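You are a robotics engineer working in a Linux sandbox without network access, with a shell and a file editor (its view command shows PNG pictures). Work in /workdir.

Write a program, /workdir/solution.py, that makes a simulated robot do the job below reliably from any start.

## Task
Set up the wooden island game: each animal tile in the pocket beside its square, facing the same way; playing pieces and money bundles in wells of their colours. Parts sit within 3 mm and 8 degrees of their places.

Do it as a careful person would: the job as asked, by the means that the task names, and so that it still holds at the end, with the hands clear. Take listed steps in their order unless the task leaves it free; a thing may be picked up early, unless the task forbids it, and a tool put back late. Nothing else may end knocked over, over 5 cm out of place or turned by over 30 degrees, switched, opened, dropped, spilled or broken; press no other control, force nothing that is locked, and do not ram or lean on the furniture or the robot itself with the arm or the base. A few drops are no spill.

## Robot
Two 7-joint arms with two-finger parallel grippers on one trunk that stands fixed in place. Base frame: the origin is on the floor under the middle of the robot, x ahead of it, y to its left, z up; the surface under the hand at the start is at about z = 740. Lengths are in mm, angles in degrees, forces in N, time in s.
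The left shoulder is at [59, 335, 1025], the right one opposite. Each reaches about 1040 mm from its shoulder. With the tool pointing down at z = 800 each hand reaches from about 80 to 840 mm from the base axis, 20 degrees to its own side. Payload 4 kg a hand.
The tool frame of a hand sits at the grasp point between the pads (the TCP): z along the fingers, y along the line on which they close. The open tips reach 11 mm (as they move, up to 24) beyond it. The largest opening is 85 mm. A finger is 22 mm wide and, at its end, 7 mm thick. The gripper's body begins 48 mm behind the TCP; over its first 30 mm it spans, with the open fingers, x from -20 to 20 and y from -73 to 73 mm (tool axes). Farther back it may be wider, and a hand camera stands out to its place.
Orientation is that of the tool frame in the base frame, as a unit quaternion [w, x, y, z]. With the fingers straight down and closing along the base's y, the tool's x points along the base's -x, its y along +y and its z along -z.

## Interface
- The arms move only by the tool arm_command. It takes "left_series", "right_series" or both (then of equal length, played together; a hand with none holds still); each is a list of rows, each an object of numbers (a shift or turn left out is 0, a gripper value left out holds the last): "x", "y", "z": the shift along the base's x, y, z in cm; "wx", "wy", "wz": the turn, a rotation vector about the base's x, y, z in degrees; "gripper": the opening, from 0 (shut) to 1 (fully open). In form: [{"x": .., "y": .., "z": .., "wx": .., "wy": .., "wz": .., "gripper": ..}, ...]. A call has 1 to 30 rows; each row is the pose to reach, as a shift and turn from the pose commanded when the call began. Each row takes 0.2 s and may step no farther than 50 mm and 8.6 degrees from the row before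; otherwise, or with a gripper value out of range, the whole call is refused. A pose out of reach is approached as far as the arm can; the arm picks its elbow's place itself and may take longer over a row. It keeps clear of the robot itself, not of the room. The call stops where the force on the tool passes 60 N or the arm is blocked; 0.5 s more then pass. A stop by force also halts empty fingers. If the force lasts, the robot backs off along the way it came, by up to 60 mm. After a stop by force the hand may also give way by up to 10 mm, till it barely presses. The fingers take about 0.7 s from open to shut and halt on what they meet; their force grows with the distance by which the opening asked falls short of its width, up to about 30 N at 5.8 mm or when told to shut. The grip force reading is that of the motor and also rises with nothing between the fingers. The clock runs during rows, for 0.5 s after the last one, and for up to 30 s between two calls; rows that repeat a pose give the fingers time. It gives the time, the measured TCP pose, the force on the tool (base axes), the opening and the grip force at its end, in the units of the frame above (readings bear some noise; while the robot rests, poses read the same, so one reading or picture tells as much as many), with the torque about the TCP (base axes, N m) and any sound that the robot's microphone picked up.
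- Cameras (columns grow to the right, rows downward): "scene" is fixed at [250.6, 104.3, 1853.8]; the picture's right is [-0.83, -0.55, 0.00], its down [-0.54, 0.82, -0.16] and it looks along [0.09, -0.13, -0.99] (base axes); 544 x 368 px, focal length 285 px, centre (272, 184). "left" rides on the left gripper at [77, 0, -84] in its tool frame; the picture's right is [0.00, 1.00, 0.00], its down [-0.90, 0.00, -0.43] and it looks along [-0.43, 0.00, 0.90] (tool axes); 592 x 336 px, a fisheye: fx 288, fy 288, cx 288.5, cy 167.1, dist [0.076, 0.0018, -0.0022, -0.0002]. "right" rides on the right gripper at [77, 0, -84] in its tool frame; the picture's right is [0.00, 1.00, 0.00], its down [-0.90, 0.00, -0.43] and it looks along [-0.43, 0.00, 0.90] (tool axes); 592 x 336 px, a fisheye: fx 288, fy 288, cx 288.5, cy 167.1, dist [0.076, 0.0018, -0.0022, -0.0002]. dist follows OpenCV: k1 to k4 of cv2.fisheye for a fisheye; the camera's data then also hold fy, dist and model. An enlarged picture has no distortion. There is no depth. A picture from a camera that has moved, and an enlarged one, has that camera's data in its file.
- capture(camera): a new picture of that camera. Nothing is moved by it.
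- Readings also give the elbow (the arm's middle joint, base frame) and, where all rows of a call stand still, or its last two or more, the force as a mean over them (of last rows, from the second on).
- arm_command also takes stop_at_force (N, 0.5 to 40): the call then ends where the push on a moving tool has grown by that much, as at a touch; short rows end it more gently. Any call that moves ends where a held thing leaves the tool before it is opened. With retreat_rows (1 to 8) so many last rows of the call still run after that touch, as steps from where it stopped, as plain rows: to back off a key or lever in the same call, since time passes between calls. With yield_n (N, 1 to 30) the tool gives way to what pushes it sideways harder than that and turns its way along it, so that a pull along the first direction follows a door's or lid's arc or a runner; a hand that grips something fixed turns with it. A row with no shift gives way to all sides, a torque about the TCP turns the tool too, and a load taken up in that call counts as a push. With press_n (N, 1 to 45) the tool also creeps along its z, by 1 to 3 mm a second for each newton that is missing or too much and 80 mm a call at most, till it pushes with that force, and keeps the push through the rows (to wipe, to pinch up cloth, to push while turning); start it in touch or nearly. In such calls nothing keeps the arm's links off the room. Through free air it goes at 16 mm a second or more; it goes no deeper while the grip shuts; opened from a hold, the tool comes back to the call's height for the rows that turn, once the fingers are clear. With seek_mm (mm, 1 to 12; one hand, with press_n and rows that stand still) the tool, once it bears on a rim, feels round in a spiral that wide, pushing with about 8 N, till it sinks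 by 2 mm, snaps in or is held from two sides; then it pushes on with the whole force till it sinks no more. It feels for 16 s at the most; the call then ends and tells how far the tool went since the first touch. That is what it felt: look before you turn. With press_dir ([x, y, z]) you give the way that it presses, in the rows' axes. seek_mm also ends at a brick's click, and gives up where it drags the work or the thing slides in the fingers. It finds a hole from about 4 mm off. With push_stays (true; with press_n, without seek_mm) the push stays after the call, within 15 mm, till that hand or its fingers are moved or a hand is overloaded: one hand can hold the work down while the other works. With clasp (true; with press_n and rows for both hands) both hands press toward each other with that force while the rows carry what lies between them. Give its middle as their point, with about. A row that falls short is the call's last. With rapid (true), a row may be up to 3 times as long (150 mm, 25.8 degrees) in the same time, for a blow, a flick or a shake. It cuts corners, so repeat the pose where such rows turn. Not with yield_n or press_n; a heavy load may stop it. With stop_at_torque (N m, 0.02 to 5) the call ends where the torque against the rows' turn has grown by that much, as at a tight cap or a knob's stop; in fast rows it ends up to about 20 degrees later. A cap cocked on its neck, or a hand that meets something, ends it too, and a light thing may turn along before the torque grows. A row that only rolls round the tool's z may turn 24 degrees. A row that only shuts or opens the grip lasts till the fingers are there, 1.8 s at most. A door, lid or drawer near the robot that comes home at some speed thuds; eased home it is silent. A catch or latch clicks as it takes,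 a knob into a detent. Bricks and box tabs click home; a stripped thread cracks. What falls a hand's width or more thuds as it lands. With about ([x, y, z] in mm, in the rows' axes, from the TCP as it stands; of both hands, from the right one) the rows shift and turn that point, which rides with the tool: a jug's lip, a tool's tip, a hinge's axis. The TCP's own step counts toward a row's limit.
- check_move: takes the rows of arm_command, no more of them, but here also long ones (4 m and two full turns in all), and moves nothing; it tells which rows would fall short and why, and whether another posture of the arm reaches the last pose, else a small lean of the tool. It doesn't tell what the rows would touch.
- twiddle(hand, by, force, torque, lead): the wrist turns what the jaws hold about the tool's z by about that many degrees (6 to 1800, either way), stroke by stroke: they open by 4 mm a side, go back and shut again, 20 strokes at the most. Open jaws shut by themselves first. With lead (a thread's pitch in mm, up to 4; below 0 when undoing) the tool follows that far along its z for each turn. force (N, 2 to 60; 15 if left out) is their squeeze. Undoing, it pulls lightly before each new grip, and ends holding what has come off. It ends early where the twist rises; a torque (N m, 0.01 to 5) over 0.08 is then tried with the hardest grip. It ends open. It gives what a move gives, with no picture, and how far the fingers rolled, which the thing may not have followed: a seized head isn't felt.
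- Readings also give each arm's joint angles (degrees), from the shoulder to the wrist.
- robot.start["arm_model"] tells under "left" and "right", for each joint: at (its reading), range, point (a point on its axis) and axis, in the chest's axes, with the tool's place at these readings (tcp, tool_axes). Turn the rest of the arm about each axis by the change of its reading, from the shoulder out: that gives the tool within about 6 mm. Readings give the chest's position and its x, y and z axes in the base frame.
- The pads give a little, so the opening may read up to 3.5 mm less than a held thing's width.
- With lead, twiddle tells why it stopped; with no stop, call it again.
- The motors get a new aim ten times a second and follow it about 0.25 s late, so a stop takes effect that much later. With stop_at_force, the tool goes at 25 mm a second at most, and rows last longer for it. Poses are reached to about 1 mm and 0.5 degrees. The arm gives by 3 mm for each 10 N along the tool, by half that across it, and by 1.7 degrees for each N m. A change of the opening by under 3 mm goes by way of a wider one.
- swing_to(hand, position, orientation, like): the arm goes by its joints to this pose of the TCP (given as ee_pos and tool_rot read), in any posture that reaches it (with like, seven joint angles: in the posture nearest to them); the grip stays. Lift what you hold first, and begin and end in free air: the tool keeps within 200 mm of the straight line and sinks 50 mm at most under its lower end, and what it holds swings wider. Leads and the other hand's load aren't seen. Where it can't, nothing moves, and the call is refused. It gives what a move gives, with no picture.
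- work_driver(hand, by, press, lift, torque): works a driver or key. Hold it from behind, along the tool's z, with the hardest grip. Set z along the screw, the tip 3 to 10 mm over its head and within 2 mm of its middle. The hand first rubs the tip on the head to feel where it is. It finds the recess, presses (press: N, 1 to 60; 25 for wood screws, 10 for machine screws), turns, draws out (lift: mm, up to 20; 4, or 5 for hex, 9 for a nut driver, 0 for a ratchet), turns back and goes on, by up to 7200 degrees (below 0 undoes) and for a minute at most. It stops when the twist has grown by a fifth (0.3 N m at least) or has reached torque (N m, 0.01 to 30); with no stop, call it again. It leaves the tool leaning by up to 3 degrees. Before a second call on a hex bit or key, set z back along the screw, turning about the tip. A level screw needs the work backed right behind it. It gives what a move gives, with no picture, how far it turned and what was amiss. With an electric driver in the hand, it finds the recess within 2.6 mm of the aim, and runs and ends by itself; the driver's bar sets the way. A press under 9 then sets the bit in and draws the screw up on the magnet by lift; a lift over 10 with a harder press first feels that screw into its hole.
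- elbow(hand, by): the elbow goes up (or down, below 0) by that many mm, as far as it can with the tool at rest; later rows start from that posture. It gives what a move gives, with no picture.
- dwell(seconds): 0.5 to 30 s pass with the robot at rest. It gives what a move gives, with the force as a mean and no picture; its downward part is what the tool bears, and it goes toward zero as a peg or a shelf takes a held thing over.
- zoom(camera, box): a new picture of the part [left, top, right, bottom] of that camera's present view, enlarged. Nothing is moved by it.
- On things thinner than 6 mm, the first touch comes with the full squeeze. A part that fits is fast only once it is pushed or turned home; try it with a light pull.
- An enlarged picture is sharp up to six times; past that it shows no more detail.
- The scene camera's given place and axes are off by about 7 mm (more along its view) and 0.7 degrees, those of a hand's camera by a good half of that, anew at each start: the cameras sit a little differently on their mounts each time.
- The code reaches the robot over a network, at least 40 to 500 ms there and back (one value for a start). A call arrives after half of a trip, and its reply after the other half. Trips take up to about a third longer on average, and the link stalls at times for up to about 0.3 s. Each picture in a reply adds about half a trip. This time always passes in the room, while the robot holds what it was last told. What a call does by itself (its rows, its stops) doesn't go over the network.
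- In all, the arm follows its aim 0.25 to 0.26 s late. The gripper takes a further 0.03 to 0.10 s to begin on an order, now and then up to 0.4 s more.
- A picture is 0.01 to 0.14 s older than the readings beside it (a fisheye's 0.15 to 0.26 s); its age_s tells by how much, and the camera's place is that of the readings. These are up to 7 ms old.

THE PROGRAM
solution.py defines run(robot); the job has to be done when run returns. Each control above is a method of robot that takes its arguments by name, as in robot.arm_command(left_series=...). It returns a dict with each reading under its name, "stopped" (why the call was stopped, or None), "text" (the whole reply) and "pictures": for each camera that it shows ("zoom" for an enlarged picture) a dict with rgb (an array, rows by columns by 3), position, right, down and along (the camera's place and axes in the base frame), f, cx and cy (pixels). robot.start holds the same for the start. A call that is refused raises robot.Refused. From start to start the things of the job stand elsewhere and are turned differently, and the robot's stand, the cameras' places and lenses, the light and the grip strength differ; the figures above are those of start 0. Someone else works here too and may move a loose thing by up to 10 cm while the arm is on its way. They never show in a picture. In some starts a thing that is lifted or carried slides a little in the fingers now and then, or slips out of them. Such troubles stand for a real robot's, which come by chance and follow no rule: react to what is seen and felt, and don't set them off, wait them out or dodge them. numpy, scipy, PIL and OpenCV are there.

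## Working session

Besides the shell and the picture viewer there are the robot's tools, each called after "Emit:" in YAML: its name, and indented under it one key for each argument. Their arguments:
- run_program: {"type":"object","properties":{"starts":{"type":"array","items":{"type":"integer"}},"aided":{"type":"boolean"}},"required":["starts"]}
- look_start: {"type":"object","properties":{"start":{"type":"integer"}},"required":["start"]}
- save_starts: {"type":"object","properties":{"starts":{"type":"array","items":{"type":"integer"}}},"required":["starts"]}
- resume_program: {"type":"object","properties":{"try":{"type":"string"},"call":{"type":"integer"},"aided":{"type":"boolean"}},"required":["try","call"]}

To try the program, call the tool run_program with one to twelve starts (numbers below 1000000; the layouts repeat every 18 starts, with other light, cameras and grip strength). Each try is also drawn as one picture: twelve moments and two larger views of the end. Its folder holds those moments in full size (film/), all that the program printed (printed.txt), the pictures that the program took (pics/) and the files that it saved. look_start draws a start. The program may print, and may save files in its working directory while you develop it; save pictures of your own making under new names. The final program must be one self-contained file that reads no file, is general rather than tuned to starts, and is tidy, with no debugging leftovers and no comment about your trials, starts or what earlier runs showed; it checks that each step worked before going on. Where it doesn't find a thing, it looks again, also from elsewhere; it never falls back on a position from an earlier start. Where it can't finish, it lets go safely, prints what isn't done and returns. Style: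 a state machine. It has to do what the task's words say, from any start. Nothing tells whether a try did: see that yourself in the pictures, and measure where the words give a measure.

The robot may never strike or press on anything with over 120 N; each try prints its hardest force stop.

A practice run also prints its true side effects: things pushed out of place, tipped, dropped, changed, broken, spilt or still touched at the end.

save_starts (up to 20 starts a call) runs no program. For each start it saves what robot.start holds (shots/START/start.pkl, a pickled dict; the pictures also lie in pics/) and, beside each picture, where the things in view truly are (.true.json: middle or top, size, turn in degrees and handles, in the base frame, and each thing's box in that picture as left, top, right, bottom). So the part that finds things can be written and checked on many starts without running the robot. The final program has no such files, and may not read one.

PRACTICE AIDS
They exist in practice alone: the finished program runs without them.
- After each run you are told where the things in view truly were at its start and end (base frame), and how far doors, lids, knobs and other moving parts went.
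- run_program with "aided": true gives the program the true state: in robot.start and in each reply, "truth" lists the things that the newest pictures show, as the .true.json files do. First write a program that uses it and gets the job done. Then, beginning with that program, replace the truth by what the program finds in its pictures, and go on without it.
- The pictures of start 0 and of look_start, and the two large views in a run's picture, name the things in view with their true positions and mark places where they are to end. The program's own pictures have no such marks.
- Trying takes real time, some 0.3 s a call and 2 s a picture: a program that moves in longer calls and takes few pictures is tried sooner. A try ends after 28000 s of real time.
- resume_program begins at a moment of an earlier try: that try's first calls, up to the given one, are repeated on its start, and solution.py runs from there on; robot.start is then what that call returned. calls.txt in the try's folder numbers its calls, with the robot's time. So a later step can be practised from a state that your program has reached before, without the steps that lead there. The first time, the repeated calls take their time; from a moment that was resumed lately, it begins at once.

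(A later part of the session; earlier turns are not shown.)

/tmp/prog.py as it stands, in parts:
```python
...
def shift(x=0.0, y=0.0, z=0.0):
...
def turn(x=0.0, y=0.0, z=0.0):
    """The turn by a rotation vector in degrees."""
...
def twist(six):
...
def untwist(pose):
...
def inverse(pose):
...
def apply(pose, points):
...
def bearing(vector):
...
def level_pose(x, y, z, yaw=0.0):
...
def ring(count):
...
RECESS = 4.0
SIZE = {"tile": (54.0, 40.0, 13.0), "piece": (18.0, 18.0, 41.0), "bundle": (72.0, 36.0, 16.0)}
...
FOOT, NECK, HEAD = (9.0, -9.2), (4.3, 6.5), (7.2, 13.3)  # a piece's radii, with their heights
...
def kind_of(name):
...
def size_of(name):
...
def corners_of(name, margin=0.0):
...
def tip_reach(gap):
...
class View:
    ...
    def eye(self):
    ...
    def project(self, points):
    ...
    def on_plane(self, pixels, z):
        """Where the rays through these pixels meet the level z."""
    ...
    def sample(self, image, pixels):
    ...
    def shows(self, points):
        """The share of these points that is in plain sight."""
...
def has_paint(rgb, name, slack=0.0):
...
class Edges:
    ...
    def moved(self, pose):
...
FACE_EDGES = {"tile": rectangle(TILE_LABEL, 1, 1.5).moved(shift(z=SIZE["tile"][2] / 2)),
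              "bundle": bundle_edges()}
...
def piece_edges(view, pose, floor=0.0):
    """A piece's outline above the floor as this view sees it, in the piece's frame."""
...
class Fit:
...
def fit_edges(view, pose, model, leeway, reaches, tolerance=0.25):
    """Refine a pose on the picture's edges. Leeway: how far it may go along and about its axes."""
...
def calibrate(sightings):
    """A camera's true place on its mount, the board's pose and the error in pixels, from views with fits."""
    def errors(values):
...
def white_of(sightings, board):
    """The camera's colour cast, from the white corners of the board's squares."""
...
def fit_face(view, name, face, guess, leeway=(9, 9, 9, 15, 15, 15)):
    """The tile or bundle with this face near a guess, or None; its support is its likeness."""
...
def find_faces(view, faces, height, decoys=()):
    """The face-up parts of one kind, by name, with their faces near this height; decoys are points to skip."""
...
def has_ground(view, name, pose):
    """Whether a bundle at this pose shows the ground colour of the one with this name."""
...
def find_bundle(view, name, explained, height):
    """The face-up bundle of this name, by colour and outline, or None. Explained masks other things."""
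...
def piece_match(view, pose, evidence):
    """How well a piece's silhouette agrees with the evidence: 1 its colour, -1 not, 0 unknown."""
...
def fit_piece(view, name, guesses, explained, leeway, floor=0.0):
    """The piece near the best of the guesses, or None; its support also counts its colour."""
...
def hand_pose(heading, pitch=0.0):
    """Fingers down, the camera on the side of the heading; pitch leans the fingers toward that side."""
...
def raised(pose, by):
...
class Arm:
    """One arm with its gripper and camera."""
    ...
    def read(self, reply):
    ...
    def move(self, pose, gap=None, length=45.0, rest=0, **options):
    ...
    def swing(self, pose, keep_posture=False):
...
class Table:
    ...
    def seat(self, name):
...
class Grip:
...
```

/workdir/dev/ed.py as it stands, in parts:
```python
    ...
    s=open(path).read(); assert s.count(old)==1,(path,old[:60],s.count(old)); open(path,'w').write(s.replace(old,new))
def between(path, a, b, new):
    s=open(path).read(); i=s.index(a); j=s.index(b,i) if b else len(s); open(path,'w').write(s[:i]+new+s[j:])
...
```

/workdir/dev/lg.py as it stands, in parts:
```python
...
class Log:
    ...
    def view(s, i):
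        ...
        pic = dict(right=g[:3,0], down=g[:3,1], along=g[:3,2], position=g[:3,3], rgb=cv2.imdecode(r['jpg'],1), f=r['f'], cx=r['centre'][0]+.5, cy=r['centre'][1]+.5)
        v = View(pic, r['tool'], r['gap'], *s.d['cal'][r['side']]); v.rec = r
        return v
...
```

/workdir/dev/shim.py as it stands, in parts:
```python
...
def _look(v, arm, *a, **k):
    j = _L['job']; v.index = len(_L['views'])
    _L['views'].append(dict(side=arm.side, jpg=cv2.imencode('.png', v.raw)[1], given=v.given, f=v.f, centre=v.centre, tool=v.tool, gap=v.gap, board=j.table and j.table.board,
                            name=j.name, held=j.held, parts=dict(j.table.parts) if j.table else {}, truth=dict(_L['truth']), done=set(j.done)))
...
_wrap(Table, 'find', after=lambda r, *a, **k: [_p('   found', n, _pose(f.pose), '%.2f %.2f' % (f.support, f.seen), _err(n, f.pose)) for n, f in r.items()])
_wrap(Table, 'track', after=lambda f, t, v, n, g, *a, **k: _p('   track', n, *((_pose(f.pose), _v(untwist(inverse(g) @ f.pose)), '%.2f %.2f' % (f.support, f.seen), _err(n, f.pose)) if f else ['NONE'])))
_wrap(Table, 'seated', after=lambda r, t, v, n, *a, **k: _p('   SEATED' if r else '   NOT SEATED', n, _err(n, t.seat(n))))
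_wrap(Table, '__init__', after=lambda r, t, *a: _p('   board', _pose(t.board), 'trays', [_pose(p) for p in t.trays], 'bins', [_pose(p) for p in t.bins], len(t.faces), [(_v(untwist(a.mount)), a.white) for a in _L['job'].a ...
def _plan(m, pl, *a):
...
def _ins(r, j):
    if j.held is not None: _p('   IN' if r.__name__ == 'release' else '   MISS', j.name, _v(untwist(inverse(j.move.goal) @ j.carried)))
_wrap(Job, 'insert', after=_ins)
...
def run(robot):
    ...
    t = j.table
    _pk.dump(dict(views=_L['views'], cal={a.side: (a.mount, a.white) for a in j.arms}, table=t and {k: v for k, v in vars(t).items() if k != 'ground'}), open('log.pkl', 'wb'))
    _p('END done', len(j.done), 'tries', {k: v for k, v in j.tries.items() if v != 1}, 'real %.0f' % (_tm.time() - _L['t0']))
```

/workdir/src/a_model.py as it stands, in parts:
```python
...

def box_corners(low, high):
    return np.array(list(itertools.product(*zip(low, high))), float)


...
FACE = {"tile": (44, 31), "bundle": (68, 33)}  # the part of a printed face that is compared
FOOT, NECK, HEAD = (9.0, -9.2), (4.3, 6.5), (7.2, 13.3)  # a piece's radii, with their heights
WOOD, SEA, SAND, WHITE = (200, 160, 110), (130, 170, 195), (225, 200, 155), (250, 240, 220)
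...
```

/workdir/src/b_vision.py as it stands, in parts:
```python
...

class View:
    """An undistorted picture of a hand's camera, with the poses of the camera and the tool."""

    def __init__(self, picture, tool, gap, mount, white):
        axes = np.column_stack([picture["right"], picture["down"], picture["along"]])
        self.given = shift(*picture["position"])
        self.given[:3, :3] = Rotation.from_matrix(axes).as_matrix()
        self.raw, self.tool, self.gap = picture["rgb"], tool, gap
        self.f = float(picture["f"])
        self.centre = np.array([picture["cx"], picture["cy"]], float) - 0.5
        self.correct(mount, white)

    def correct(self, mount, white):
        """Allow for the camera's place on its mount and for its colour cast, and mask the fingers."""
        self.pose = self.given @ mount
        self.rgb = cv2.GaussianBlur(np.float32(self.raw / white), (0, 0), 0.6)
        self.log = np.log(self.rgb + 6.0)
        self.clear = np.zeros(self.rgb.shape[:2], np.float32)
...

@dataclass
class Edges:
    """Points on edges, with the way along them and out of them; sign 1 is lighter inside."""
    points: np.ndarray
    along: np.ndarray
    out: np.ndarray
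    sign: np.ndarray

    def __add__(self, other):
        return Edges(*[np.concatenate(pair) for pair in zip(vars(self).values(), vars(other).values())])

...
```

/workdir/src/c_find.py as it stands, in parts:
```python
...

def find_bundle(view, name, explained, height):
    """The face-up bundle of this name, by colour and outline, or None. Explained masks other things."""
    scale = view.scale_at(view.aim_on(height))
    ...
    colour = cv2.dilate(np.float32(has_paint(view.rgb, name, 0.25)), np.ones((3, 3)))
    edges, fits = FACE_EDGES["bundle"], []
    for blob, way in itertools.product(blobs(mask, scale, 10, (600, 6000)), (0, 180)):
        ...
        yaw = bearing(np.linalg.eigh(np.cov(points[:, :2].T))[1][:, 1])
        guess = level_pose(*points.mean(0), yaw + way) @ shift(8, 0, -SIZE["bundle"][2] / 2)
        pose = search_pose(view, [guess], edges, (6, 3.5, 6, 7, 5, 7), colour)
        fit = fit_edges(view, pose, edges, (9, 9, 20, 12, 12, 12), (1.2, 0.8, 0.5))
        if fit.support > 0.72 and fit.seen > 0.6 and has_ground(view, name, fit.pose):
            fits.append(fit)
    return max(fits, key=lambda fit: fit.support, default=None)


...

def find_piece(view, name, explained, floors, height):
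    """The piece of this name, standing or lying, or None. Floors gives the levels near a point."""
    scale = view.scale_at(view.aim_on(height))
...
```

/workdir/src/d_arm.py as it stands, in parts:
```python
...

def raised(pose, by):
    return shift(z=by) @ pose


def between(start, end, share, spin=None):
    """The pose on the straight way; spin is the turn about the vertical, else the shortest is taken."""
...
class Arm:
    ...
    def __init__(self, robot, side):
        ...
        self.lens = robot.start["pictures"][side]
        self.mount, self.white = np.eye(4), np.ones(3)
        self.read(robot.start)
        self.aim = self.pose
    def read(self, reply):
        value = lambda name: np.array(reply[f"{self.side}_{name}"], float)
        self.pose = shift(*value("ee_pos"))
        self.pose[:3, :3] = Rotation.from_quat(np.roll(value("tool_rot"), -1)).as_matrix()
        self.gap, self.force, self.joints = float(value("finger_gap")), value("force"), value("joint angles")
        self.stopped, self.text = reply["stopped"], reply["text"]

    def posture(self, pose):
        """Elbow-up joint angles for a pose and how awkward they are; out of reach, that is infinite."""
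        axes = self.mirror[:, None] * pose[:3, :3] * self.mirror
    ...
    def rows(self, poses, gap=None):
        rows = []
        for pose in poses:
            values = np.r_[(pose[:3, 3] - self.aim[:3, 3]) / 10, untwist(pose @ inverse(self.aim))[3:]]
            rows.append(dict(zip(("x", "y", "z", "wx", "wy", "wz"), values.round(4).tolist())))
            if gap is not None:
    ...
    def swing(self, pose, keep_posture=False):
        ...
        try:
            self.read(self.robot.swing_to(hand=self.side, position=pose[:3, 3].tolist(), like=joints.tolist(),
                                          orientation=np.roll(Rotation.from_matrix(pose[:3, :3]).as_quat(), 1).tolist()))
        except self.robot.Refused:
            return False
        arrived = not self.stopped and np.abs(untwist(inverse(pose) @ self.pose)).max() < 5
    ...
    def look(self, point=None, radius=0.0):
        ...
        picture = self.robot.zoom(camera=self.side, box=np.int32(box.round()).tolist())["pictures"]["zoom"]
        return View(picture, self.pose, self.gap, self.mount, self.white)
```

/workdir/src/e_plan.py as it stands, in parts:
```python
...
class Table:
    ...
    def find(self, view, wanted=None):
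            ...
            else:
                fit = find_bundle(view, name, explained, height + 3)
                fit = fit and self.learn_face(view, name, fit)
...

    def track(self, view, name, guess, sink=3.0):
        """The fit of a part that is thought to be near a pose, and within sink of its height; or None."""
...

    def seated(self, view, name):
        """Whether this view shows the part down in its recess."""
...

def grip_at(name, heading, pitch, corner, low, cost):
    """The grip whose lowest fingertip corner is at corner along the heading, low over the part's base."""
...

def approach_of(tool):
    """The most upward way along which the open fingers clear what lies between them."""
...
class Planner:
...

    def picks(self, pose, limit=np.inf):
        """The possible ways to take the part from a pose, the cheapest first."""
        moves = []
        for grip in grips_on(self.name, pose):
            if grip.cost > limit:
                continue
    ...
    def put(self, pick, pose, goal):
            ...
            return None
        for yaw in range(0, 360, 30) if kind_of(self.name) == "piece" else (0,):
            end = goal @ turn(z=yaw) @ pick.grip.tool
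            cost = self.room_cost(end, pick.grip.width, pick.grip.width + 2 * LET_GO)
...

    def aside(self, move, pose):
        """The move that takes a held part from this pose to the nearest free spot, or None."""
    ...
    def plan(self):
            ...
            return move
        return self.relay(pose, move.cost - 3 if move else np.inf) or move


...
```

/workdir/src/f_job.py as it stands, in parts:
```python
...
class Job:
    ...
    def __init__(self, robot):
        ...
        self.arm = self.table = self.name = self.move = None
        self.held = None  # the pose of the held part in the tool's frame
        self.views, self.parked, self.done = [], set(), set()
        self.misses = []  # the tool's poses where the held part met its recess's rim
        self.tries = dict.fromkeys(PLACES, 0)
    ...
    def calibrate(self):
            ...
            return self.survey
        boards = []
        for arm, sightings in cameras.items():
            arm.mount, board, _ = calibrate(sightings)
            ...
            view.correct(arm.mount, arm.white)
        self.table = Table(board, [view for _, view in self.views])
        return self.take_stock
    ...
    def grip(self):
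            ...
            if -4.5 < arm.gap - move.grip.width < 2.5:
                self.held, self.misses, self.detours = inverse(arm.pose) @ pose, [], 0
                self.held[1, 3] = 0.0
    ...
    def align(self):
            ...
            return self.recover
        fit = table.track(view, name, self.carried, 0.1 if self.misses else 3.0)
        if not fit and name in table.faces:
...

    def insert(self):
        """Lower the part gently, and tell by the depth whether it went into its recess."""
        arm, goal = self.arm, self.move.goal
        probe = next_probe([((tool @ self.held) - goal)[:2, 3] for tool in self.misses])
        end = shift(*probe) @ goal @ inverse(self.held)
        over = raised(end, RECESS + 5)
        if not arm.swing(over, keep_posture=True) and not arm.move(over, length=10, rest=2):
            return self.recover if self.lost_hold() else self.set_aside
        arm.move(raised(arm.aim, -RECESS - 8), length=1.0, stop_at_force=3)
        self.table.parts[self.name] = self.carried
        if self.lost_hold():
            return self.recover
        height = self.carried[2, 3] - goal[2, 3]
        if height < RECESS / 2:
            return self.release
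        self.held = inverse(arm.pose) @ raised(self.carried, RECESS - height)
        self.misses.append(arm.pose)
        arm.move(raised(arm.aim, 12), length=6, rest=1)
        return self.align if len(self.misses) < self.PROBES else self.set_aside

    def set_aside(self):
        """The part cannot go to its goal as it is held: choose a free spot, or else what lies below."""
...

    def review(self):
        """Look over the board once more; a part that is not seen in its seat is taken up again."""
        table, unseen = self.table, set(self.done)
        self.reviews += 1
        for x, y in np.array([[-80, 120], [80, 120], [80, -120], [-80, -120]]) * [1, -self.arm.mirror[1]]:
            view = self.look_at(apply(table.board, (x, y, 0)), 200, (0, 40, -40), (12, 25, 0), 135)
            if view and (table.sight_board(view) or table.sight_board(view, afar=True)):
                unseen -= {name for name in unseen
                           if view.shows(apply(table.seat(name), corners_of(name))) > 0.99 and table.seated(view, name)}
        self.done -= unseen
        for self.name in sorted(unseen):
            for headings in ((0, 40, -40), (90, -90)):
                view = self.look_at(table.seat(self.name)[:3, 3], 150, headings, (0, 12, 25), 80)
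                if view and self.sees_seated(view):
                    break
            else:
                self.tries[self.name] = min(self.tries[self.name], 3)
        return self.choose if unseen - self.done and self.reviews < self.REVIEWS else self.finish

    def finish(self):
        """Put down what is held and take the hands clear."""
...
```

View /workdir/pics/s1.png

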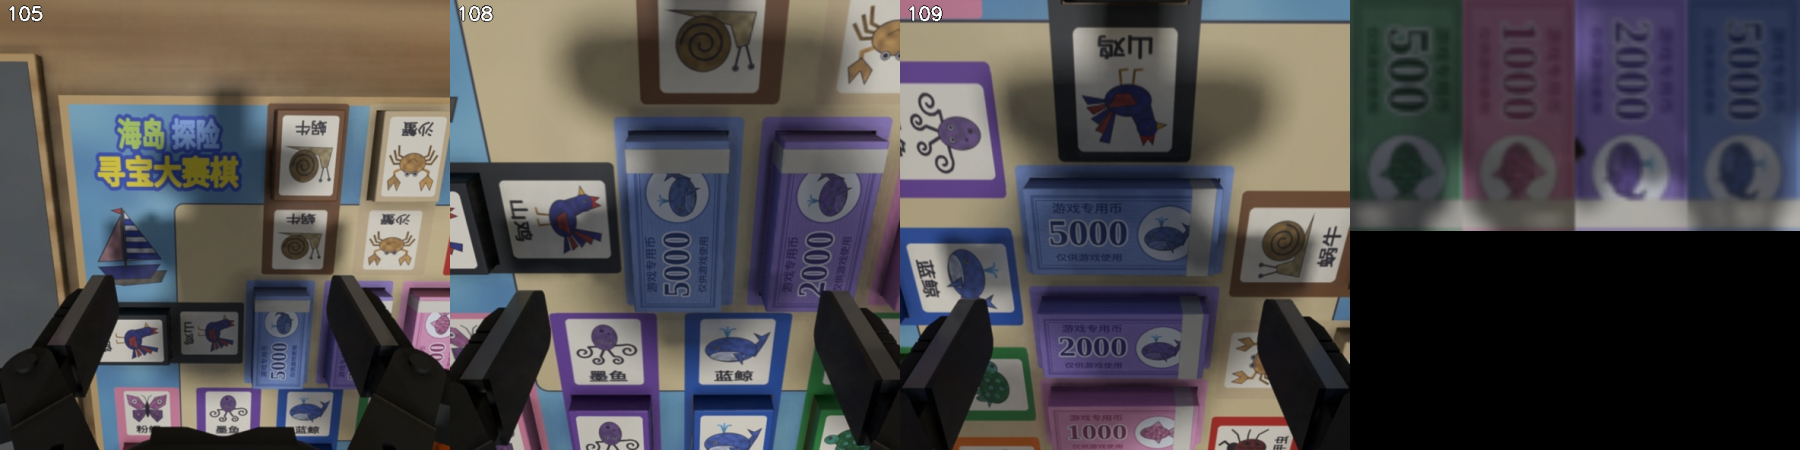

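```bash
cd /workdir; cat > /tmp/e1.py <<'EOF'
from ed import *
sub(A,"(4.3, 6.5), (7.2, 13.3)","(4.3, 6.5), (7.1, 13.3)")
# per-arm base
sub(B,'''    def __init__(self, picture, tool, gap, mount, white):
        axes = np.column_stack([picture["right"], picture["down"], picture["along"]])
        self.given = shift(*picture["position"])
        self.given[:3, :3] = Rotation.from_matrix(axes).as_matrix()
        self.raw, self.tool, self.gap = picture["rgb"], tool, gap
        self.f = float(picture["f"])
        self.centre = np.array([picture["cx"], picture["cy"]], float) - 0.5
        self.correct(mount, white)

    def correct(self, mount, white):
        """Allow for the camera's place on its mount and for its colour cast, and mask the fingers."""
        self.pose = self.given @ mount
        self.rgb = cv2.GaussianBlur(np.float32(self.raw / white), (0, 0), 0.6)
''','''    def __init__(self, picture, given_tool, gap, errors):
        axes = np.column_stack([picture["right"], picture["down"], picture["along"]])
        self.given = shift(*picture["position"])
        self.given[:3, :3] = Rotation.from_matrix(axes).as_matrix()
        self.raw, self.given_tool, self.gap = picture["rgb"], given_tool, gap
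        self.f = float(picture["f"])
        self.centre = np.array([picture["cx"], picture["cy"]], float) - 0.5
        self.correct(errors)

    def correct(self, errors):
        """Allow for the errors of the arm and its camera, and mask the fingers."""
        self.pose, self.tool = errors.base @ self.given @ errors.mount, errors.base @ self.given_tool
        self.rgb = cv2.GaussianBlur(np.float32(self.raw / errors.white), (0, 0), 0.6)
''')
sub(B,'''class View:
''','''@dataclass
class Errors:
    """How an arm is off in the base frame, how its camera is off on its mount, and the colour cast."""
    base: np.ndarray
    mount: np.ndarray
    white: np.ndarray


class View:
''')
sub(D,'''        self.mount, self.white = np.eye(4), np.ones(3)
''','''        self.errors = Errors(np.eye(4), np.eye(4), np.ones(3))
''')
sub(D,'''        self.pose = shift(*value("ee_pos"))
        self.pose[:3, :3] = Rotation.from_quat(np.roll(value("tool_rot"), -1)).as_matrix()
''','''        pose = shift(*value("ee_pos"))
        pose[:3, :3] = Rotation.from_quat(np.roll(value("tool_rot"), -1)).as_matrix()
        self.pose = self.errors.base @ pose
''')
sub(D,'''    def posture(self, pose):
''','''    def allow_for(self, errors):
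        self.errors, self.pose, self.aim = errors, errors.base @ self.pose, errors.base @ self.aim

    def as_read(self, pose):
        """The pose as the robot would read it."""
        return inverse(self.errors.base) @ pose

    def posture(self, pose):
''')
sub(D,'''        rows = []
        for pose in poses:
            values = np.r_[(pose[:3, 3] - self.aim[:3, 3]) / 10, untwist(pose @ inverse(self.aim))[3:]]
''','''        rows, start = [], self.as_read(self.aim)
        for pose in map(self.as_read, poses):
            values = np.r_[(pose[:3, 3] - start[:3, 3]) / 10, untwist(pose @ inverse(start))[3:]]
''')
sub(D,'''        try:
            self.read(self.robot.swing_to(hand=self.side, position=pose[:3, 3].tolist(), like=joints.tolist(),
                                          orientation=np.roll(Rotation.from_matrix(pose[:3, :3]).as_quat(), 1).tolist()))
''','''        goal = self.as_read(pose)
        try:
            self.read(self.robot.swing_to(hand=self.side, position=goal[:3, 3].tolist(), like=joints.tolist(),
                                          orientation=np.roll(Rotation.from_matrix(goal[:3, :3]).as_quat(), 1).tolist()))
''')
sub(D,"return View(picture, self.pose, self.gap, self.mount, self.white)","return View(picture, self.as_read(self.pose), self.gap, self.errors)")
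between(F,"        boards = []\n","        self.table = Table(",'''        results = [calibrate(sightings)[:2] for sightings in cameras.values()]
        board = results[0][1] @ twist(untwist(inverse(results[0][1]) @ results[1][1]) / 2)
        for (arm, sightings), (mount, seen) in zip(cameras.items(), results):
            arm.allow_for(Errors(board @ inverse(seen), mount, white_of(sightings, seen)))
            self.views += [(arm, view) for view, _ in sightings]
        for arm, view in self.views:
            view.correct(arm.errors)
''')
# bundles level on the floor
sub(C,'''def find_bundle(view, name, explained, height):
    """The face-up bundle of this name, by colour and outline, or None. Explained masks other things."""''','''def find_bundle(view, name, explained, floors, height):
    """The face-up bundle of this name, by colour and outline, or None.

    Explained masks what is known to be something else, and floors gives the levels near a point.
    """''')
sub(C,'''        if fit.support > 0.72 and fit.seen > 0.6 and has_ground(view, name, fit.pose):
            fits.append(fit)
''','''        for floor in floors(fit.pose[:3, 3], 0):
            top = view.on_plane(view.project(apply(fit.pose, (0, 0, half))), floor + 2 * half)
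            flat = level_pose(*top, bearing(fit.pose[:3, 0])) @ shift(z=-half)
            if np.abs(untwist(inverse(flat) @ fit.pose)).max() < 4:
                level = fit_edges(view, flat, edges, (2, 2, 0.03, 0.02, 0.02, 2), (1.2, 0.8, 0.5))
                fit = level if level.support > fit.support - 0.1 else fit
        if fit.support > 0.72 and fit.seen > 0.6 and has_ground(view, name, fit.pose):
            fits.append(fit)
''')
sub(C,'''    edges, fits = FACE_EDGES["bundle"], []''','''    edges, half, fits = FACE_EDGES["bundle"], SIZE["bundle"][2] / 2, []''')
sub(C,'''@ shift(8, 0, -SIZE["bundle"][2] / 2)''','''@ shift(8, 0, -half)''')
sub(C,'''    """The piece of this name, standing or lying, or None. Floors gives the levels near a point."""''','''    """The piece of this name, standing or lying, or None."""''')
sub(E,"find_bundle(view, name, explained, height + 3)","find_bundle(view, name, explained, self.floors, height + 3)")
# held piece
sub(C,'''def find_piece(''','''def fit_held_piece(view, name, pose):
    """The piece that was gripped at this pose, and may have slid down since; or None."""
    colour = np.float32(view.clear * (2.0 * has_paint(view.rgb, name, 0.45) - 1))
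    best, best_score = None, 0.0
    for slide in np.arange(0.0, 11.0, 1.5):
        fit = fit_edges(view, raised(pose, -slide), piece_edges, (0.03, 0.03, 0.5, 0.03, 0.03, 0), (1.0, 0.8), 0.6)
        agreement = piece_match(view, fit.pose, colour) / max(piece_match(view, fit.pose, view.clear), 1.0)
        score = fit.support + agreement - 0.25 * (slide > 0)
        if fit.support > 0.6 and score > best_score:
            best, best_score = fit, score
    return best


def find_piece(''')
between(D,"def raised(","def between(","")
sub(A,'''def box_corners(''','''def raised(pose, by):
    return shift(z=by) @ pose


def box_corners(''')
between(E,"    def track(","    def seated(",'''    def track(self, view, name, guess):
        """The fit of a part that is thought to be near a pose, or None."""
        if kind_of(name) == "piece":
            guesses = [guess @ shift(x, y) for x, y in np.vstack([[0, 0], 2 * ring(6)])]
            return fit_piece(view, name, guesses, self.explained(view, name, {}), (1, 1, 0.1, 0.1, 0.1, 0))
        starts = [guess, raised(guess, -6)] + [guess @ shift(x, y) for x, y in 4 * ring(6)]
        return next(filter(None, (fit_face(view, name, self.faces[name], start, (5, 5, 5, 8, 8, 8)) for start in starts)), None)

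    def track_held(self, view, name, guess):
        """The fit of the part in the fingers, or None."""
        if kind_of(name) == "piece":
            return fit_held_piece(view, name, guess)
        return (self.track(view, name, guess)
                or find_faces(view, {name: self.faces[name]}, guess[2, 3] + size_of(name)[2] / 2).get(name))

''')
between(F,"        fit = table.track(view, name, self.carried, 0.1","        if fit:\n            self.held","        fit = table.track_held(view, name, self.carried)\n")
between(F,"    def insert(self):","    def set_aside(",'''    def insert(self):
        """Lower the part gently, and tell by the depth whether it went into its recess."""
        arm, goal = self.arm, self.move.goal
        offsets = [(tool @ self.held - goal)[:3, 3] for tool in self.touches]
        rim = max([RECESS] + [offset[2] for offset in offsets])
        probe = next_probe([offset[:2] for offset in offsets if offset[2] > rim - RECESS / 2])
        over = shift(*probe, rim + 5) @ goal @ inverse(self.held)
        if not arm.swing(over, keep_posture=True) and not arm.move(over, length=10, rest=2):
            return self.recover if self.lost_hold() else self.set_aside
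        arm.move(raised(arm.aim, -RECESS - 11), length=1.0, stop_at_force=3)
        self.table.parts[self.name] = self.carried
        if self.lost_hold():
            return self.recover
        if self.carried[2, 3] - goal[2, 3] < rim - RECESS / 2:
            return self.release
        self.touches.append(arm.pose)
        arm.move(raised(arm.aim, 12), length=6, rest=1)
        return self.align if len(self.touches) < self.PROBES else self.set_aside

''')
sub(F,"        self.misses = []  # the tool's poses where the held part met its recess's rim","        self.touches = []  # the tool's poses where the held part did not go into its recess")
sub(F,"self.held, self.misses, self.detours","self.held, self.touches, self.detours")
# lying pieces
between(E,"def grip_at(","def approach_of(",'''def grip_at(size, heading, pitch, corner, low, cost):
    """The grip on a box whose lowest fingertip corner is at corner along the heading, low over its base."""
    width = size[0 if heading % 180 else 1]
    tool = (turn(z=heading) @ shift(corner, 0, low - size[2] / 2) @ hand_pose(0, pitch)
            @ shift(11 if pitch >= 0 else -11, 0, -tip_reach(width - 1)))
    return Grip(tool, width, cost)


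def is_lying(name, pose):
    return kind_of(name) == "piece" and abs(pose[2, 2]) < 0.7


def grips_on(name, pose):
    """The ways to hold a part that has this pose, such that it can be set down upright."""
    size = size_of(name)
    if is_lying(name, pose):
        return [grip_at(size, bearing(-pose[2, :2]), pitch, corner, 1.5, cost)
                for pitch, corner, cost in ((65, -1.8, 0.0), (50, -3.5, 1.5))]
    piece, grips = kind_of(name) == "piece", []
    for heading, (pitch, corner, cost) in itertools.product(
            range(0, 360, 30 if piece else 90),
            ((0, -11, 0), (15, -7, 0.8), (-15, 7, 1.6), (30, -3, 2.2), (-30, 3, 4.0), (45, 0, 5.0))):
        room = 0.0 if piece else size[1 if heading % 180 else 0] / 2 - 11
        for slide, low in itertools.product({0.0, -room, room}, (4.3, 6.5) if piece else (4.5, 7.5)):
            grips.append(grip_at(size, heading, pitch, corner + slide, low, cost + abs(slide) / 9 + 2.5 * (low > 5)))
    return grips


def grips_on_lying(pose):
    """The ways to hold a lying piece from above, across its foot or from end to end."""
    level = turn(z=bearing(pose[2, :2]) + 180) @ turn(y=-90)
    grips = [grip_at(SIZE["piece"][::-1], heading, pitch, corner - 10 * np.cos(np.radians(heading)), 2.5, cost)
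             for heading in (0, 90, 180, 270)
             for pitch, corner, cost in ((0, -11, 0), (15, -7, 0.8), (-15, 7, 1.6), (30, -3, 2.2))]
    return [replace(grip, tool=level @ grip.tool) for grip in grips]


''')
sub(E,'''    def picks(self, pose, limit=np.inf):
        """The possible ways to take the part from a pose, the cheapest first."""
        moves = []
        for grip in grips_on(self.name, pose):
''','''    def picks(self, pose, limit=np.inf, grips=None):
        """The possible ways to take the part from a pose, the cheapest first."""
        moves = []
        for grip in grips or grips_on(self.name, pose):
''')
sub(E,'''        for yaw in range(0, 360, 30) if kind_of(self.name) == "piece" else (0,):
            end = goal''','''        for yaw in range(0, 360, 30) if kind_of(self.name) == "piece" and goal[2, 2] > 0.9 else (0,):
            end = goal''')
sub(E,'''    def aside(self, move, pose):''','''    def shunt(self, pose):
        """The move that takes a lying piece, as it lies, to a spot where it can be stood up; or None."""
        picks = self.picks(pose, grips=grips_on_lying(pose))[:6]
        for spot, yaw in itertools.product(self.spots()[:12], (0, 45, -45, 90, -90, 135, -135, 180)):
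            goal = (raised(spot, FOOT[0] - size_of(self.name)[2] / 2) @ turn(z=bearing(pose[:3, 2]) + yaw)
                    @ turn(y=90) @ turn(z=-bearing(-pose[2, :2])))
            first = next(filter(None, (self.put(pick, pose, goal) for pick in picks)), None)
            second = first and next(filter(None, (self.put(pick, goal, spot) for pick in self.picks(goal))), None)
            if second and second.cost < 5:
                return replace(first, final=False)
        return None

    def aside(self, move, pose):''')
sub(E,'''        return self.relay(pose, move.cost - 3 if move else np.inf) or move
''','''        move = self.relay(pose, move.cost - 3 if move else np.inf) or move
        return move or (self.shunt(pose) if is_lying(self.name, pose) else None)
''')
between(F,"    def review(self):","    def finish(",'''    def review(self):
        """Look over the board once more; a part that is not seen in its seat is taken up again."""
        table, unseen = self.table, set(self.done)
        self.reviews += 1
        side = -self.arm.mirror[1]
        for name in sorted(unseen, key=lambda name: -side * table.seat(name)[1, 3]):
            for distance, headings in ((185, (0, 40, -40)), (150, (90, -90)), (150, (-40, 40, 0))):
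                view = name in unseen and self.look_at(table.seat(name)[:3, 3], distance, headings, (0, 12, 25), 0.65 * distance)
                if view and (table.sight_board(view) or table.sight_board(view, afar=True)):
                    unseen -= {other for other in unseen if view.shows(apply(table.seat(other), corners_of(other))) > 0.99
                               and table.seated(view, other)}
        self.done -= unseen
        for name in unseen:
            self.tries[name] = min(self.tries[name], 3)
        return self.choose if unseen and self.reviews < self.REVIEWS else self.finish

''')
sub(S,"[(_v(untwist(a.mount)), a.white) for a in _L['job'].arms]","[(_v(untwist(a.errors.mount)), a.errors.white) for a in _L['job'].arms]")
sub(S,"cal={a.side: (a.mount, a.white) for a in j.arms}","cal={a.side: (a.errors.base, a.errors.mount, a.errors.white) for a in j.arms}")
sub(S,"tool=v.tool, gap","tool=v.tool, given_tool=v.given_tool, gap")
sub(S,"_wrap(Table, 'track', after=lambda f,","for _n in ('track', 'track_held'): _wrap(Table, _n, after=lambda f,")
sub(S,"_v(untwist(inverse(j.move.goal) @ j.carried)))","_v(untwist(inverse(j.move.goal) @ (j.carried if r.__name__ == 'release' or not j.touches else j.touches[-1] @ j.held))))")
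sub('/workdir/dev/lg.py',"v = View(pic, r['tool'], r['gap'], *s.d['cal'][r['side']]); v.rec = r","c = s.d['cal'][r['side']]; c = (np.eye(4),)*(3-len(c)) + tuple(c)\n        v = View(pic, r.get('given_tool', r['tool']), r['gap'], Errors(*c)); v.rec = r")
EOF
PYTHONPATH=dev python3 /tmp/e1.py; cat > /tmp/o7.py <<'EOF'
import sys,time; sys.path.insert(0,'/workdir/dev')
from lg import *
for run in ('runs/010_start0','runs/010_start6'):
    L=Log(run); held=None
    for i,r in enumerate(L.recs):
        if r['held'] is not None and kind_of(r['name'])=='piece':
            first=L.recs[i-1]['held'] is None
            if first: held=r['held']
            v=L.view(i); g=r['tool']@held
            out=[]
            for up in (0,3,6):
                f=fit_held_piece(v,r['name'],raised(g,up))
                out.append('%5.1f %.2f'%(f.pose[2,3]-g[2,3],f.support) if f else '   NONE   ')
            print(run[-2:],i,r['name'][:6],'true %.1f'%(r['truth'][r['name']]['centre'][2]-g[2,3]),out)
L=Log('runs/010_start6')
name='green playing piece'
T=L.table(84)
class R: 
    start=pickle.load(open('/workdir/shots/6/start.pkl','rb'))
arms=[Arm(R,'right'),Arm(R,'left')]
for k in range(3):
    t=time.time(); m=Planner(T,arms,name,[]).plan(); print(time.time()-t)
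    print(m.arm.side,m.grip.width,m.gap,m.cost,m.final,'\n',T.parts[name]@m.grip.tool,'\n',m.goal,'\n',m.goal@m.grip.tool)
    T.parts[name]=m.goal
EOF
python3 /tmp/o7.py
```

```text
t0 55 red pl true -0.1 [' -0.2 1.00', ' -0.2 1.00', ' -0.2 1.00']
t0 58 green  true 1.5 ['  0.1 1.00', ' -0.2 1.00', ' -0.2 1.00']
t0 59 green  true 1.4 ['  0.4 1.00', '  0.4 1.00', '  0.4 1.00']
t0 60 green  true 1.0 ['  0.1 1.00', ' -0.5 1.00', ' -0.5 1.00']
t0 63 blue p true 0.4 ['  0.1 0.83', '  0.1 0.83', '  0.1 0.83']
t0 66 yellow true 0.6 [' -0.3 1.00', ' -0.5 1.00', ' -0.5 1.00']
t0 67 yellow true 0.9 [' -0.2 1.00', ' -0.7 1.00', ' -0.7 1.00']
t0 68 yellow true -0.1 [' -0.0 1.00', ' -0.6 1.00', ' -0.6 1.00']
t0 69 yellow true -0.0 [' -0.1 1.00', ' -0.7 1.00', ' -0.7 1.00']
t0 70 yellow true 0.2 [' -0.1 1.00', ' -0.6 1.00', ' -0.6 1.00']
t0 71 yellow true 0.1 [' -0.4 0.97', ' -1.5 0.97', ' -1.5 0.97']
t0 72 yellow true 0.9 [' -0.0 0.97', ' -0.8 0.97', ' -0.8 0.97']
t0 73 yellow true 0.1 ['  0.0 1.00', ' -0.5 1.00', ' -0.5 1.00']
t0 74 yellow true 0.0 [' -0.1 1.00', ' -0.6 1.00', ' -0.6 1.00']
t0 75 yellow true 0.6 [' -0.2 1.00', ' -0.7 1.00', ' -0.7 1.00']
t0 76 yellow true 0.3 ['  0.1 1.00', '  0.1 1.00', '  0.1 1.00']
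t0 78 yellow true 0.3 [' -1.0 1.00', ' -1.4 1.00', ' -1.4 1.00']
t0 79 yellow true 0.6 [' -1.1 1.00', ' -3.2 1.00', ' -3.2 1.00']
t0 80 yellow true -0.2 [' -0.7 1.00', ' -2.2 1.00', ' -2.2 1.00']
t0 81 yellow true 0.7 [' -0.6 1.00', ' -2.2 1.00', ' -2.2 1.00']
t0 82 yellow true 0.1 [' -0.9 1.00', ' -1.4 1.00', ' -1.4 1.00']
t0 83 yellow true 0.9 [' -0.4 1.00', ' -1.8 1.00', ' -1.8 1.00']
t6 54 yellow true 0.4 ['  0.6 0.89', '  1.1 0.97', '  1.1 0.97']
t6 55 yellow true 1.3 ['  0.6 0.97', '  0.6 0.97', '  0.6 0.97']
t6 56 yellow true 0.5 ['  0.1 1.00', '  0.1 1.00', '  0.1 1.00']
t6 57 yellow true 1.3 ['  0.4 1.00', '  1.8 0.83', '  0.4 1.00']
t6 58 yellow true -6.7 [' -6.8 0.79', ' -6.8 0.79', ' -5.2 0.70']
t6 59 yellow true -6.6 [' -6.7 0.81', ' -6.7 0.81', ' -5.8 0.80']
t6 60 yellow true -5.8 [' -9.6 0.68', ' -6.1 0.80', ' -5.3 0.77']
t6 61 yellow true -5.8 [' -6.3 0.79', ' -6.3 0.79', ' -5.5 0.81']
t6 62 yellow true -6.6 [' -7.1 0.69', ' -7.1 0.69', ' -5.4 0.67']
t6 65 blue p true 1.0 [' -2.7 0.97', ' -2.7 0.97', ' -2.7 0.97']
t6 69 red pl true 0.6 [' -0.3 0.70', ' -7.7 0.82', ' -4.3 0.77']
t6 70 red pl true 0.5 [' -0.2 1.00', ' -0.7 1.00', ' -0.7 1.00']
t6 71 red pl true 1.1 ['  0.1 1.00', '  0.1 1.00', '  0.1 1.00']
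t6 72 red pl true 0.6 [' -0.1 1.00', '  2.3 0.89', ' -0.9 1.00']
t6 73 red pl true 0.8 [' -0.1 0.78', '  2.9 0.85', ' -0.7 0.78']
t6 74 red pl true 0.4 ['  0.1 1.00', '  0.1 1.00', '  0.1 1.00']
t6 75 red pl true 0.2 [' -0.2 0.96', ' -1.0 1.00', ' -1.0 1.00']
t6 76 red pl true 0.5 ['-10.8 0.97', ' -1.0 1.00', ' -1.0 1.00']
t6 77 red pl true 0.9 [' -0.2 1.00', '  2.5 0.85', ' -0.9 1.00']
t6 78 red pl true 0.2 [' -0.3 0.89', '  2.4 0.88', ' -0.8 1.00']
t6 79 red pl true 0.4 [' -0.6 0.64', '  2.9 0.63', ' -0.6 0.64']
t6 81 red pl true 0.3 [' -0.4 1.00', ' -0.4 1.00', ' -0.4 1.00']
2.6786725521087646
right 18.0 25.0 6.862586104864507 False 
 [[  -0.02   -1.      0.01  546.58]
 [  -0.9     0.02    0.43 -473.12]
 [  -0.43    0.     -0.9   767.06]
 [   0.      0.      0.      1.  ]] 
 [[  0.87  -0.5    0.   410.  ]
 [  0.5    0.87   0.   250.  ]
 [  0.     0.     1.   769.15]
 [  0.     0.     0.     1.  ]] 
 [[  0.37   0.5    0.79 393.55]
 [  0.21  -0.87   0.45 240.52]
 [  0.91   0.    -0.42 770.3 ]
 [  0.     0.     0.     1.  ]]
2.0724740028381348
left 18.0 31.0 2.4455984648744606 True 
 [[ -0.    -1.    -0.   410.  ]
 [ -0.97   0.    -0.26 252.61]
 [  0.26   0.    -0.97 779.07]
 [  0.     0.     0.     1.  ]] 
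 [[   0.51   -0.86    0.    383.99]
 [   0.86    0.51    0.   -170.79]
 [   0.      0.      1.    772.15]
 [   0.      0.      0.      1.  ]] 
 [[   0.48   -0.87    0.13  382.7 ]
 [  -0.84   -0.49   -0.22 -168.52]
 [   0.26    0.     -0.97  782.07]
 [   0.      0.      0.      1.  ]]
0.7240574359893799
left 18.0 31.0 2.8026360448891063 True 
 [[  -0.84   -0.49   -0.22  386.26]
 [  -0.48    0.87   -0.13 -169.5 ]
 [   0.26    0.     -0.97  782.07]
 [   0.      0.      0.      1.  ]] 
 [[   0.51   -0.86    0.    383.99]
 [   0.86    0.51    0.   -170.79]
 [   0.      0.      1.    772.15]
 [   0.      0.      0.      1.  ]] 
 [[  -0.84   -0.49   -0.22  386.26]
 [  -0.48    0.87   -0.13 -169.5 ]
 [   0.26    0.     -0.97  782.07]
 [   0.      0.      0.      1.  ]]
```

```bash
cd /workdir; cat > /tmp/e1.py <<'EOF'
from ed import *
between(C,"def fit_held_piece(","def find_piece(",'''def fit_held_piece(view, name, pose):
    """The piece that was gripped at this pose, and may have slid down since; or None.

    Only its head and the rim of its foot show well between the fingers.
    """
    def ends(view, pose):
        edges = piece_edges(view, pose)
        return edges[(edges.points[:, 2] > NECK[1]) | (edges.points[:, 2] < FOOT[1] - 10)]

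    view = copy.copy(view)
    view.clear = np.ones_like(view.clear)
    colour, best, best_score = np.float32(has_paint(view.rgb, name, 0.45)), None, 0.9
    for slide in (0.0, 4.0, 5.5, 7.0, 8.5, 10.0):
        leeway = (0.05, 0.05, 0.5, 0.03, 0.03, 0) if slide else (0.2, 0.2, 0.03, 0.03, 0.03, 0)
        fit = fit_edges(view, raised(pose, -slide), ends, leeway, (1.4, 0.8), 0.6)
        head = ends(view, fit.pose)
        head = head[head.points[:, 2] > NECK[1]].moved(fit.pose)
        inside, outside = (view.sample(colour, view.project(head.points + way * head.out)).mean() for way in (-2, 1))
        score = fit.support + inside - outside - 0.15 * (slide > 0)
        if score > best_score:
            best, best_score = fit, score
    return best


''')
EOF
PYTHONPATH=dev python3 /tmp/e1.py; cat > /tmp/o7.py <<'EOF'
import sys,time; sys.path.insert(0,'/workdir/dev')
from lg import *
for run in ('runs/010_start0','runs/010_start6'):
    L=Log(run); held=None
    for i,r in enumerate(L.recs):
        if r['held'] is not None and kind_of(r['name'])=='piece':
            first=L.recs[i-1]['held'] is None
            if first: held=r['held']
            v=L.view(i); g=r['tool']@held
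            g=g@turn(z=bearing(g[:3,:3].T@v.tool[:3,1])-90)
            out=[]
            for up in (0,5,7):
                f=fit_held_piece(v,r['name'],raised(g,up))
                out.append('%5.1f %5.1f %5.1f (%.2f)'%(*(inverse(g)@f.pose)[:3,3],f.support) if f else '   NONE   ')
            print(run[-2:],i,r['name'][:6],'true %5.1f %5.1f %5.1f'%tuple(g[:3,:3].T@(r['truth'][r['name']]['centre']-g[:3,3])),' | '.join(out))
EOF
python3 /tmp/o7.py
```

```text
t0 55 red pl true   1.0   0.1  -0.1  -0.0   0.2  -0.0 (0.96) |  -0.0   0.0  -0.0 (0.99) |  -0.0   0.0  -0.2 (0.99)
t0 58 green  true  -0.8   0.3   1.5   0.1  -0.4   0.0 (1.00) |  -0.0  -0.0   0.5 (1.00) |  -0.0  -0.0   0.7 (0.99)
t0 59 green  true  -0.5  -0.3   1.3   0.2  -0.4   0.0 (0.97) |  -0.0  -0.2   0.6 (0.98) |  -0.0  -0.2   0.7 (0.98)
t0 60 green  true  -0.6   0.5   0.9   0.0  -0.2  -0.0 (0.97) |   0.3  -0.1  -0.7 (1.00) |   0.5  -0.1  -1.2 (1.00)
t0 63 blue p true  -0.7   0.2   0.4  -0.0  -0.4  -0.0 (0.99) |   0.0  -0.0  -5.1 (0.72) |   0.0  -0.0   0.1 (0.83)
t0 66 yellow true   0.1   0.1   0.6  -0.2   0.2  -0.0 (0.99) |  -0.0   0.0  -0.1 (0.99) |  -0.0   0.0   0.0 (0.99)
t0 67 yellow true  -0.1  -0.4   0.9  -0.1  -0.1  -0.0 (1.00) |   0.3  -0.0  -0.8 (1.00) |   0.5  -0.0  -1.1 (1.00)
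t0 68 yellow true  -0.1  -0.1  -0.1  -0.0  -0.2  -0.0 (1.00) |  -0.2  -0.0   0.3 (1.00) |  -0.5   0.0   1.0 (1.00)
t0 69 yellow true  -0.3  -0.0  -0.1  -0.1   0.1  -0.0 (1.00) |  -0.2   0.0   0.2 (1.00) |   0.0   0.0  -0.1 (1.00)
t0 70 yellow true  -0.5   0.0   0.2  -0.1  -0.2  -0.0 (1.00) |   0.3  -0.1  -0.8 (1.00) |  -0.5  -0.0   1.0 (1.00)
t0 71 yellow true  -0.1   0.3   0.1  -0.2  -0.0  -0.0 (0.99) |   0.3  -0.0  -1.0 (1.00) |   0.3  -0.0  -0.9 (1.00)
t0 72 yellow true   0.3   0.1   1.0  -0.1   0.2  -0.0 (1.00) |  -0.2   0.0   0.3 (1.00) |  -0.3   0.0   0.6 (1.00)
t0 73 yellow true  -0.0  -0.2   0.1   0.0  -0.2   0.0 (1.00) |   0.3  -0.1  -0.6 (1.00) |  -0.3  -0.0   0.5 (1.00)
t0 74 yellow true   0.5  -0.1   0.1  -0.1  -0.1  -0.0 (1.00) |   0.1  -0.0  -0.3 (1.00) |   0.5  -0.0  -1.1 (1.00)
t0 75 yellow true  -0.5   0.1   0.6  -0.1  -0.0  -0.0 (1.00) |   0.1  -0.0  -0.3 (1.00) |  -0.0  -0.0  -0.2 (1.00)
t0 76 yellow true   0.3  -0.1   0.3   0.2   0.1   0.0 (0.99) |   0.6  -0.0  -1.2 (0.99) |   0.3   0.0  -0.4 (0.99)
t0 78 yellow true  -0.9   0.5   0.3  -0.2  -0.0  -0.0 (0.94) |  -0.0  -0.0  -0.8 (0.98) |  -0.0  -0.0  -0.6 (0.96)
t0 79 yellow true  -0.8  -0.0   0.5  -0.3   0.0  -0.0 (0.97) |   0.1   0.0  -1.4 (0.98) |  -0.0   0.0  -1.2 (0.98)
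t0 80 yellow true  -0.7  -0.4  -0.3  -0.3   0.2  -0.0 (1.00) |  -0.2   0.0  -0.3 (0.98) |  -0.0   0.0  -0.7 (0.98)
t0 81 yellow true  -0.4   0.3   0.6  -0.4   0.3  -0.0 (1.00) |   0.3   0.0  -1.5 (1.00) |   0.2   0.0  -1.3 (1.00)
t0 82 yellow true  -0.8  -0.5  -0.0  -0.4   0.0  -0.0 (1.00) |   0.6  -0.0  -2.1 (1.00) |  -0.0   0.0  -0.9 (1.00)
t0 83 yellow true  -1.0  -0.1   0.8  -0.3  -0.1  -0.0 (1.00) |  -0.2  -0.0  -0.0 (1.00) |  -0.2  -0.0   0.2 (1.00)
t6 54 yellow true  -0.7  -0.0   0.4   0.5  -0.0   0.0 (0.97) |  -0.0   0.0  -3.7 (0.70) |  -0.0   0.0  -3.3 (0.68)
t6 55 yellow true  -1.2   0.2   1.1   0.5   0.0   0.0 (0.99) |   0.1  -0.0   0.5 (0.99) |   0.3  -0.0   0.3 (0.99)
t6 56 yellow true  -0.7   0.2   0.5   0.1  -0.1  -0.0 (1.00) |   0.2  -0.0  -3.2 (0.68) |   0.1  -0.0  -2.9 (0.68)
t6 57 yellow true  -1.4   0.1   1.2   0.4   0.1   0.0 (1.00) |   0.1   0.0   0.4 (1.00) |   0.1   0.0   0.2 (1.00)
t6 58 yellow true  -1.5   0.0  -6.8   0.5  -0.0  -8.7 (0.81) |   0.3  -0.0  -5.4 (0.72) |   0.2  -0.0  -4.1 (0.63)
t6 59 yellow true  -1.1  -0.4  -6.9   1.4   0.0  -9.8 (0.80) |   0.7   0.0  -6.3 (0.75) |    NONE   
t6 60 yellow true  -1.2   0.2  -6.0   1.1  -0.1  -9.0 (0.81) |   0.6  -0.0  -5.7 (0.79) |    NONE   
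t6 61 yellow true  -2.0  -0.0  -6.1   1.3  -0.1  -9.6 (0.79) |   0.6  -0.0  -5.7 (0.76) |    NONE   
t6 62 yellow true  -1.6   0.3  -6.9   1.3  -0.1  -9.6 (0.77) |   0.7  -0.1  -5.9 (0.75) |    NONE   
t6 65 blue p true  -1.3  -0.2   1.0  -0.8  -0.4  -0.0 (0.98) |  -0.0  -0.0  -2.3 (0.82) |  -0.0  -0.0  -2.0 (0.82)
t6 69 red pl true   0.1   0.4   0.6  -0.1   0.1  -0.0 (0.88) |  -0.0   0.0   0.2 (0.97) |  -0.0  -0.0   0.9 (0.87)
t6 70 red pl true   0.0  -0.0   0.5  -0.1   0.2  -0.0 (0.99) |   0.1  -0.0  -0.3 (1.00) |   0.2  -0.2  -0.6 (1.00)
t6 71 red pl true  -0.6   0.0   1.0   0.1   0.2   0.0 (1.00) |  -0.2   0.1   0.5 (1.00) |   0.0   0.0   0.1 (1.00)
t6 72 red pl true   0.3   0.7   0.7   1.6  -0.2  -6.8 (0.70) |   1.1  -0.1  -4.9 (0.72) |   0.3  -0.0  -0.7 (1.00)
t6 73 red pl true  -0.4  -0.3   0.8   1.8  -0.2  -6.7 (0.70) |   0.5  -0.0  -0.7 (0.99) |   0.4  -0.0  -0.5 (0.99)
t6 74 red pl true  -0.4  -0.3   0.3   0.0   0.3  -0.0 (0.99) |  -0.3   0.1   0.6 (0.99) |  -0.4   0.1   0.9 (0.96)
t6 75 red pl true   0.4   0.4   0.3  -0.1   0.1  -0.0 (0.94) |   0.2   0.0  -0.3 (1.00) |  -0.9   0.2   1.8 (0.94)
t6 76 red pl true  -0.2   0.2   0.5   1.6  -0.2  -6.9 (0.80) |  -0.2   0.0   0.2 (0.94) |  -0.0   0.0  -0.3 (1.00)
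t6 77 red pl true  -0.0   0.1   1.0   1.8   0.3  -6.5 (0.71) |   0.1   0.1  -0.4 (1.00) |   0.0   0.0  -0.2 (1.00)
t6 78 red pl true   0.3   0.3   0.2  -0.0   0.0  -0.0 (1.00) |   0.1   0.0  -0.4 (1.00) |  -0.3   0.1   0.6 (0.96)
t6 79 red pl true  -0.2  -0.0   0.3   0.1   0.4   0.0 (0.83) |  -0.2   0.0   0.8 (0.93) |  -0.4   0.0   1.5 (0.71)
t6 81 red pl true  -0.1   0.1   0.3  -0.1   0.1  -0.0 (0.99) |   0.0   0.0  -0.5 (1.00) |   0.0   0.0  -0.6 (1.00)
```

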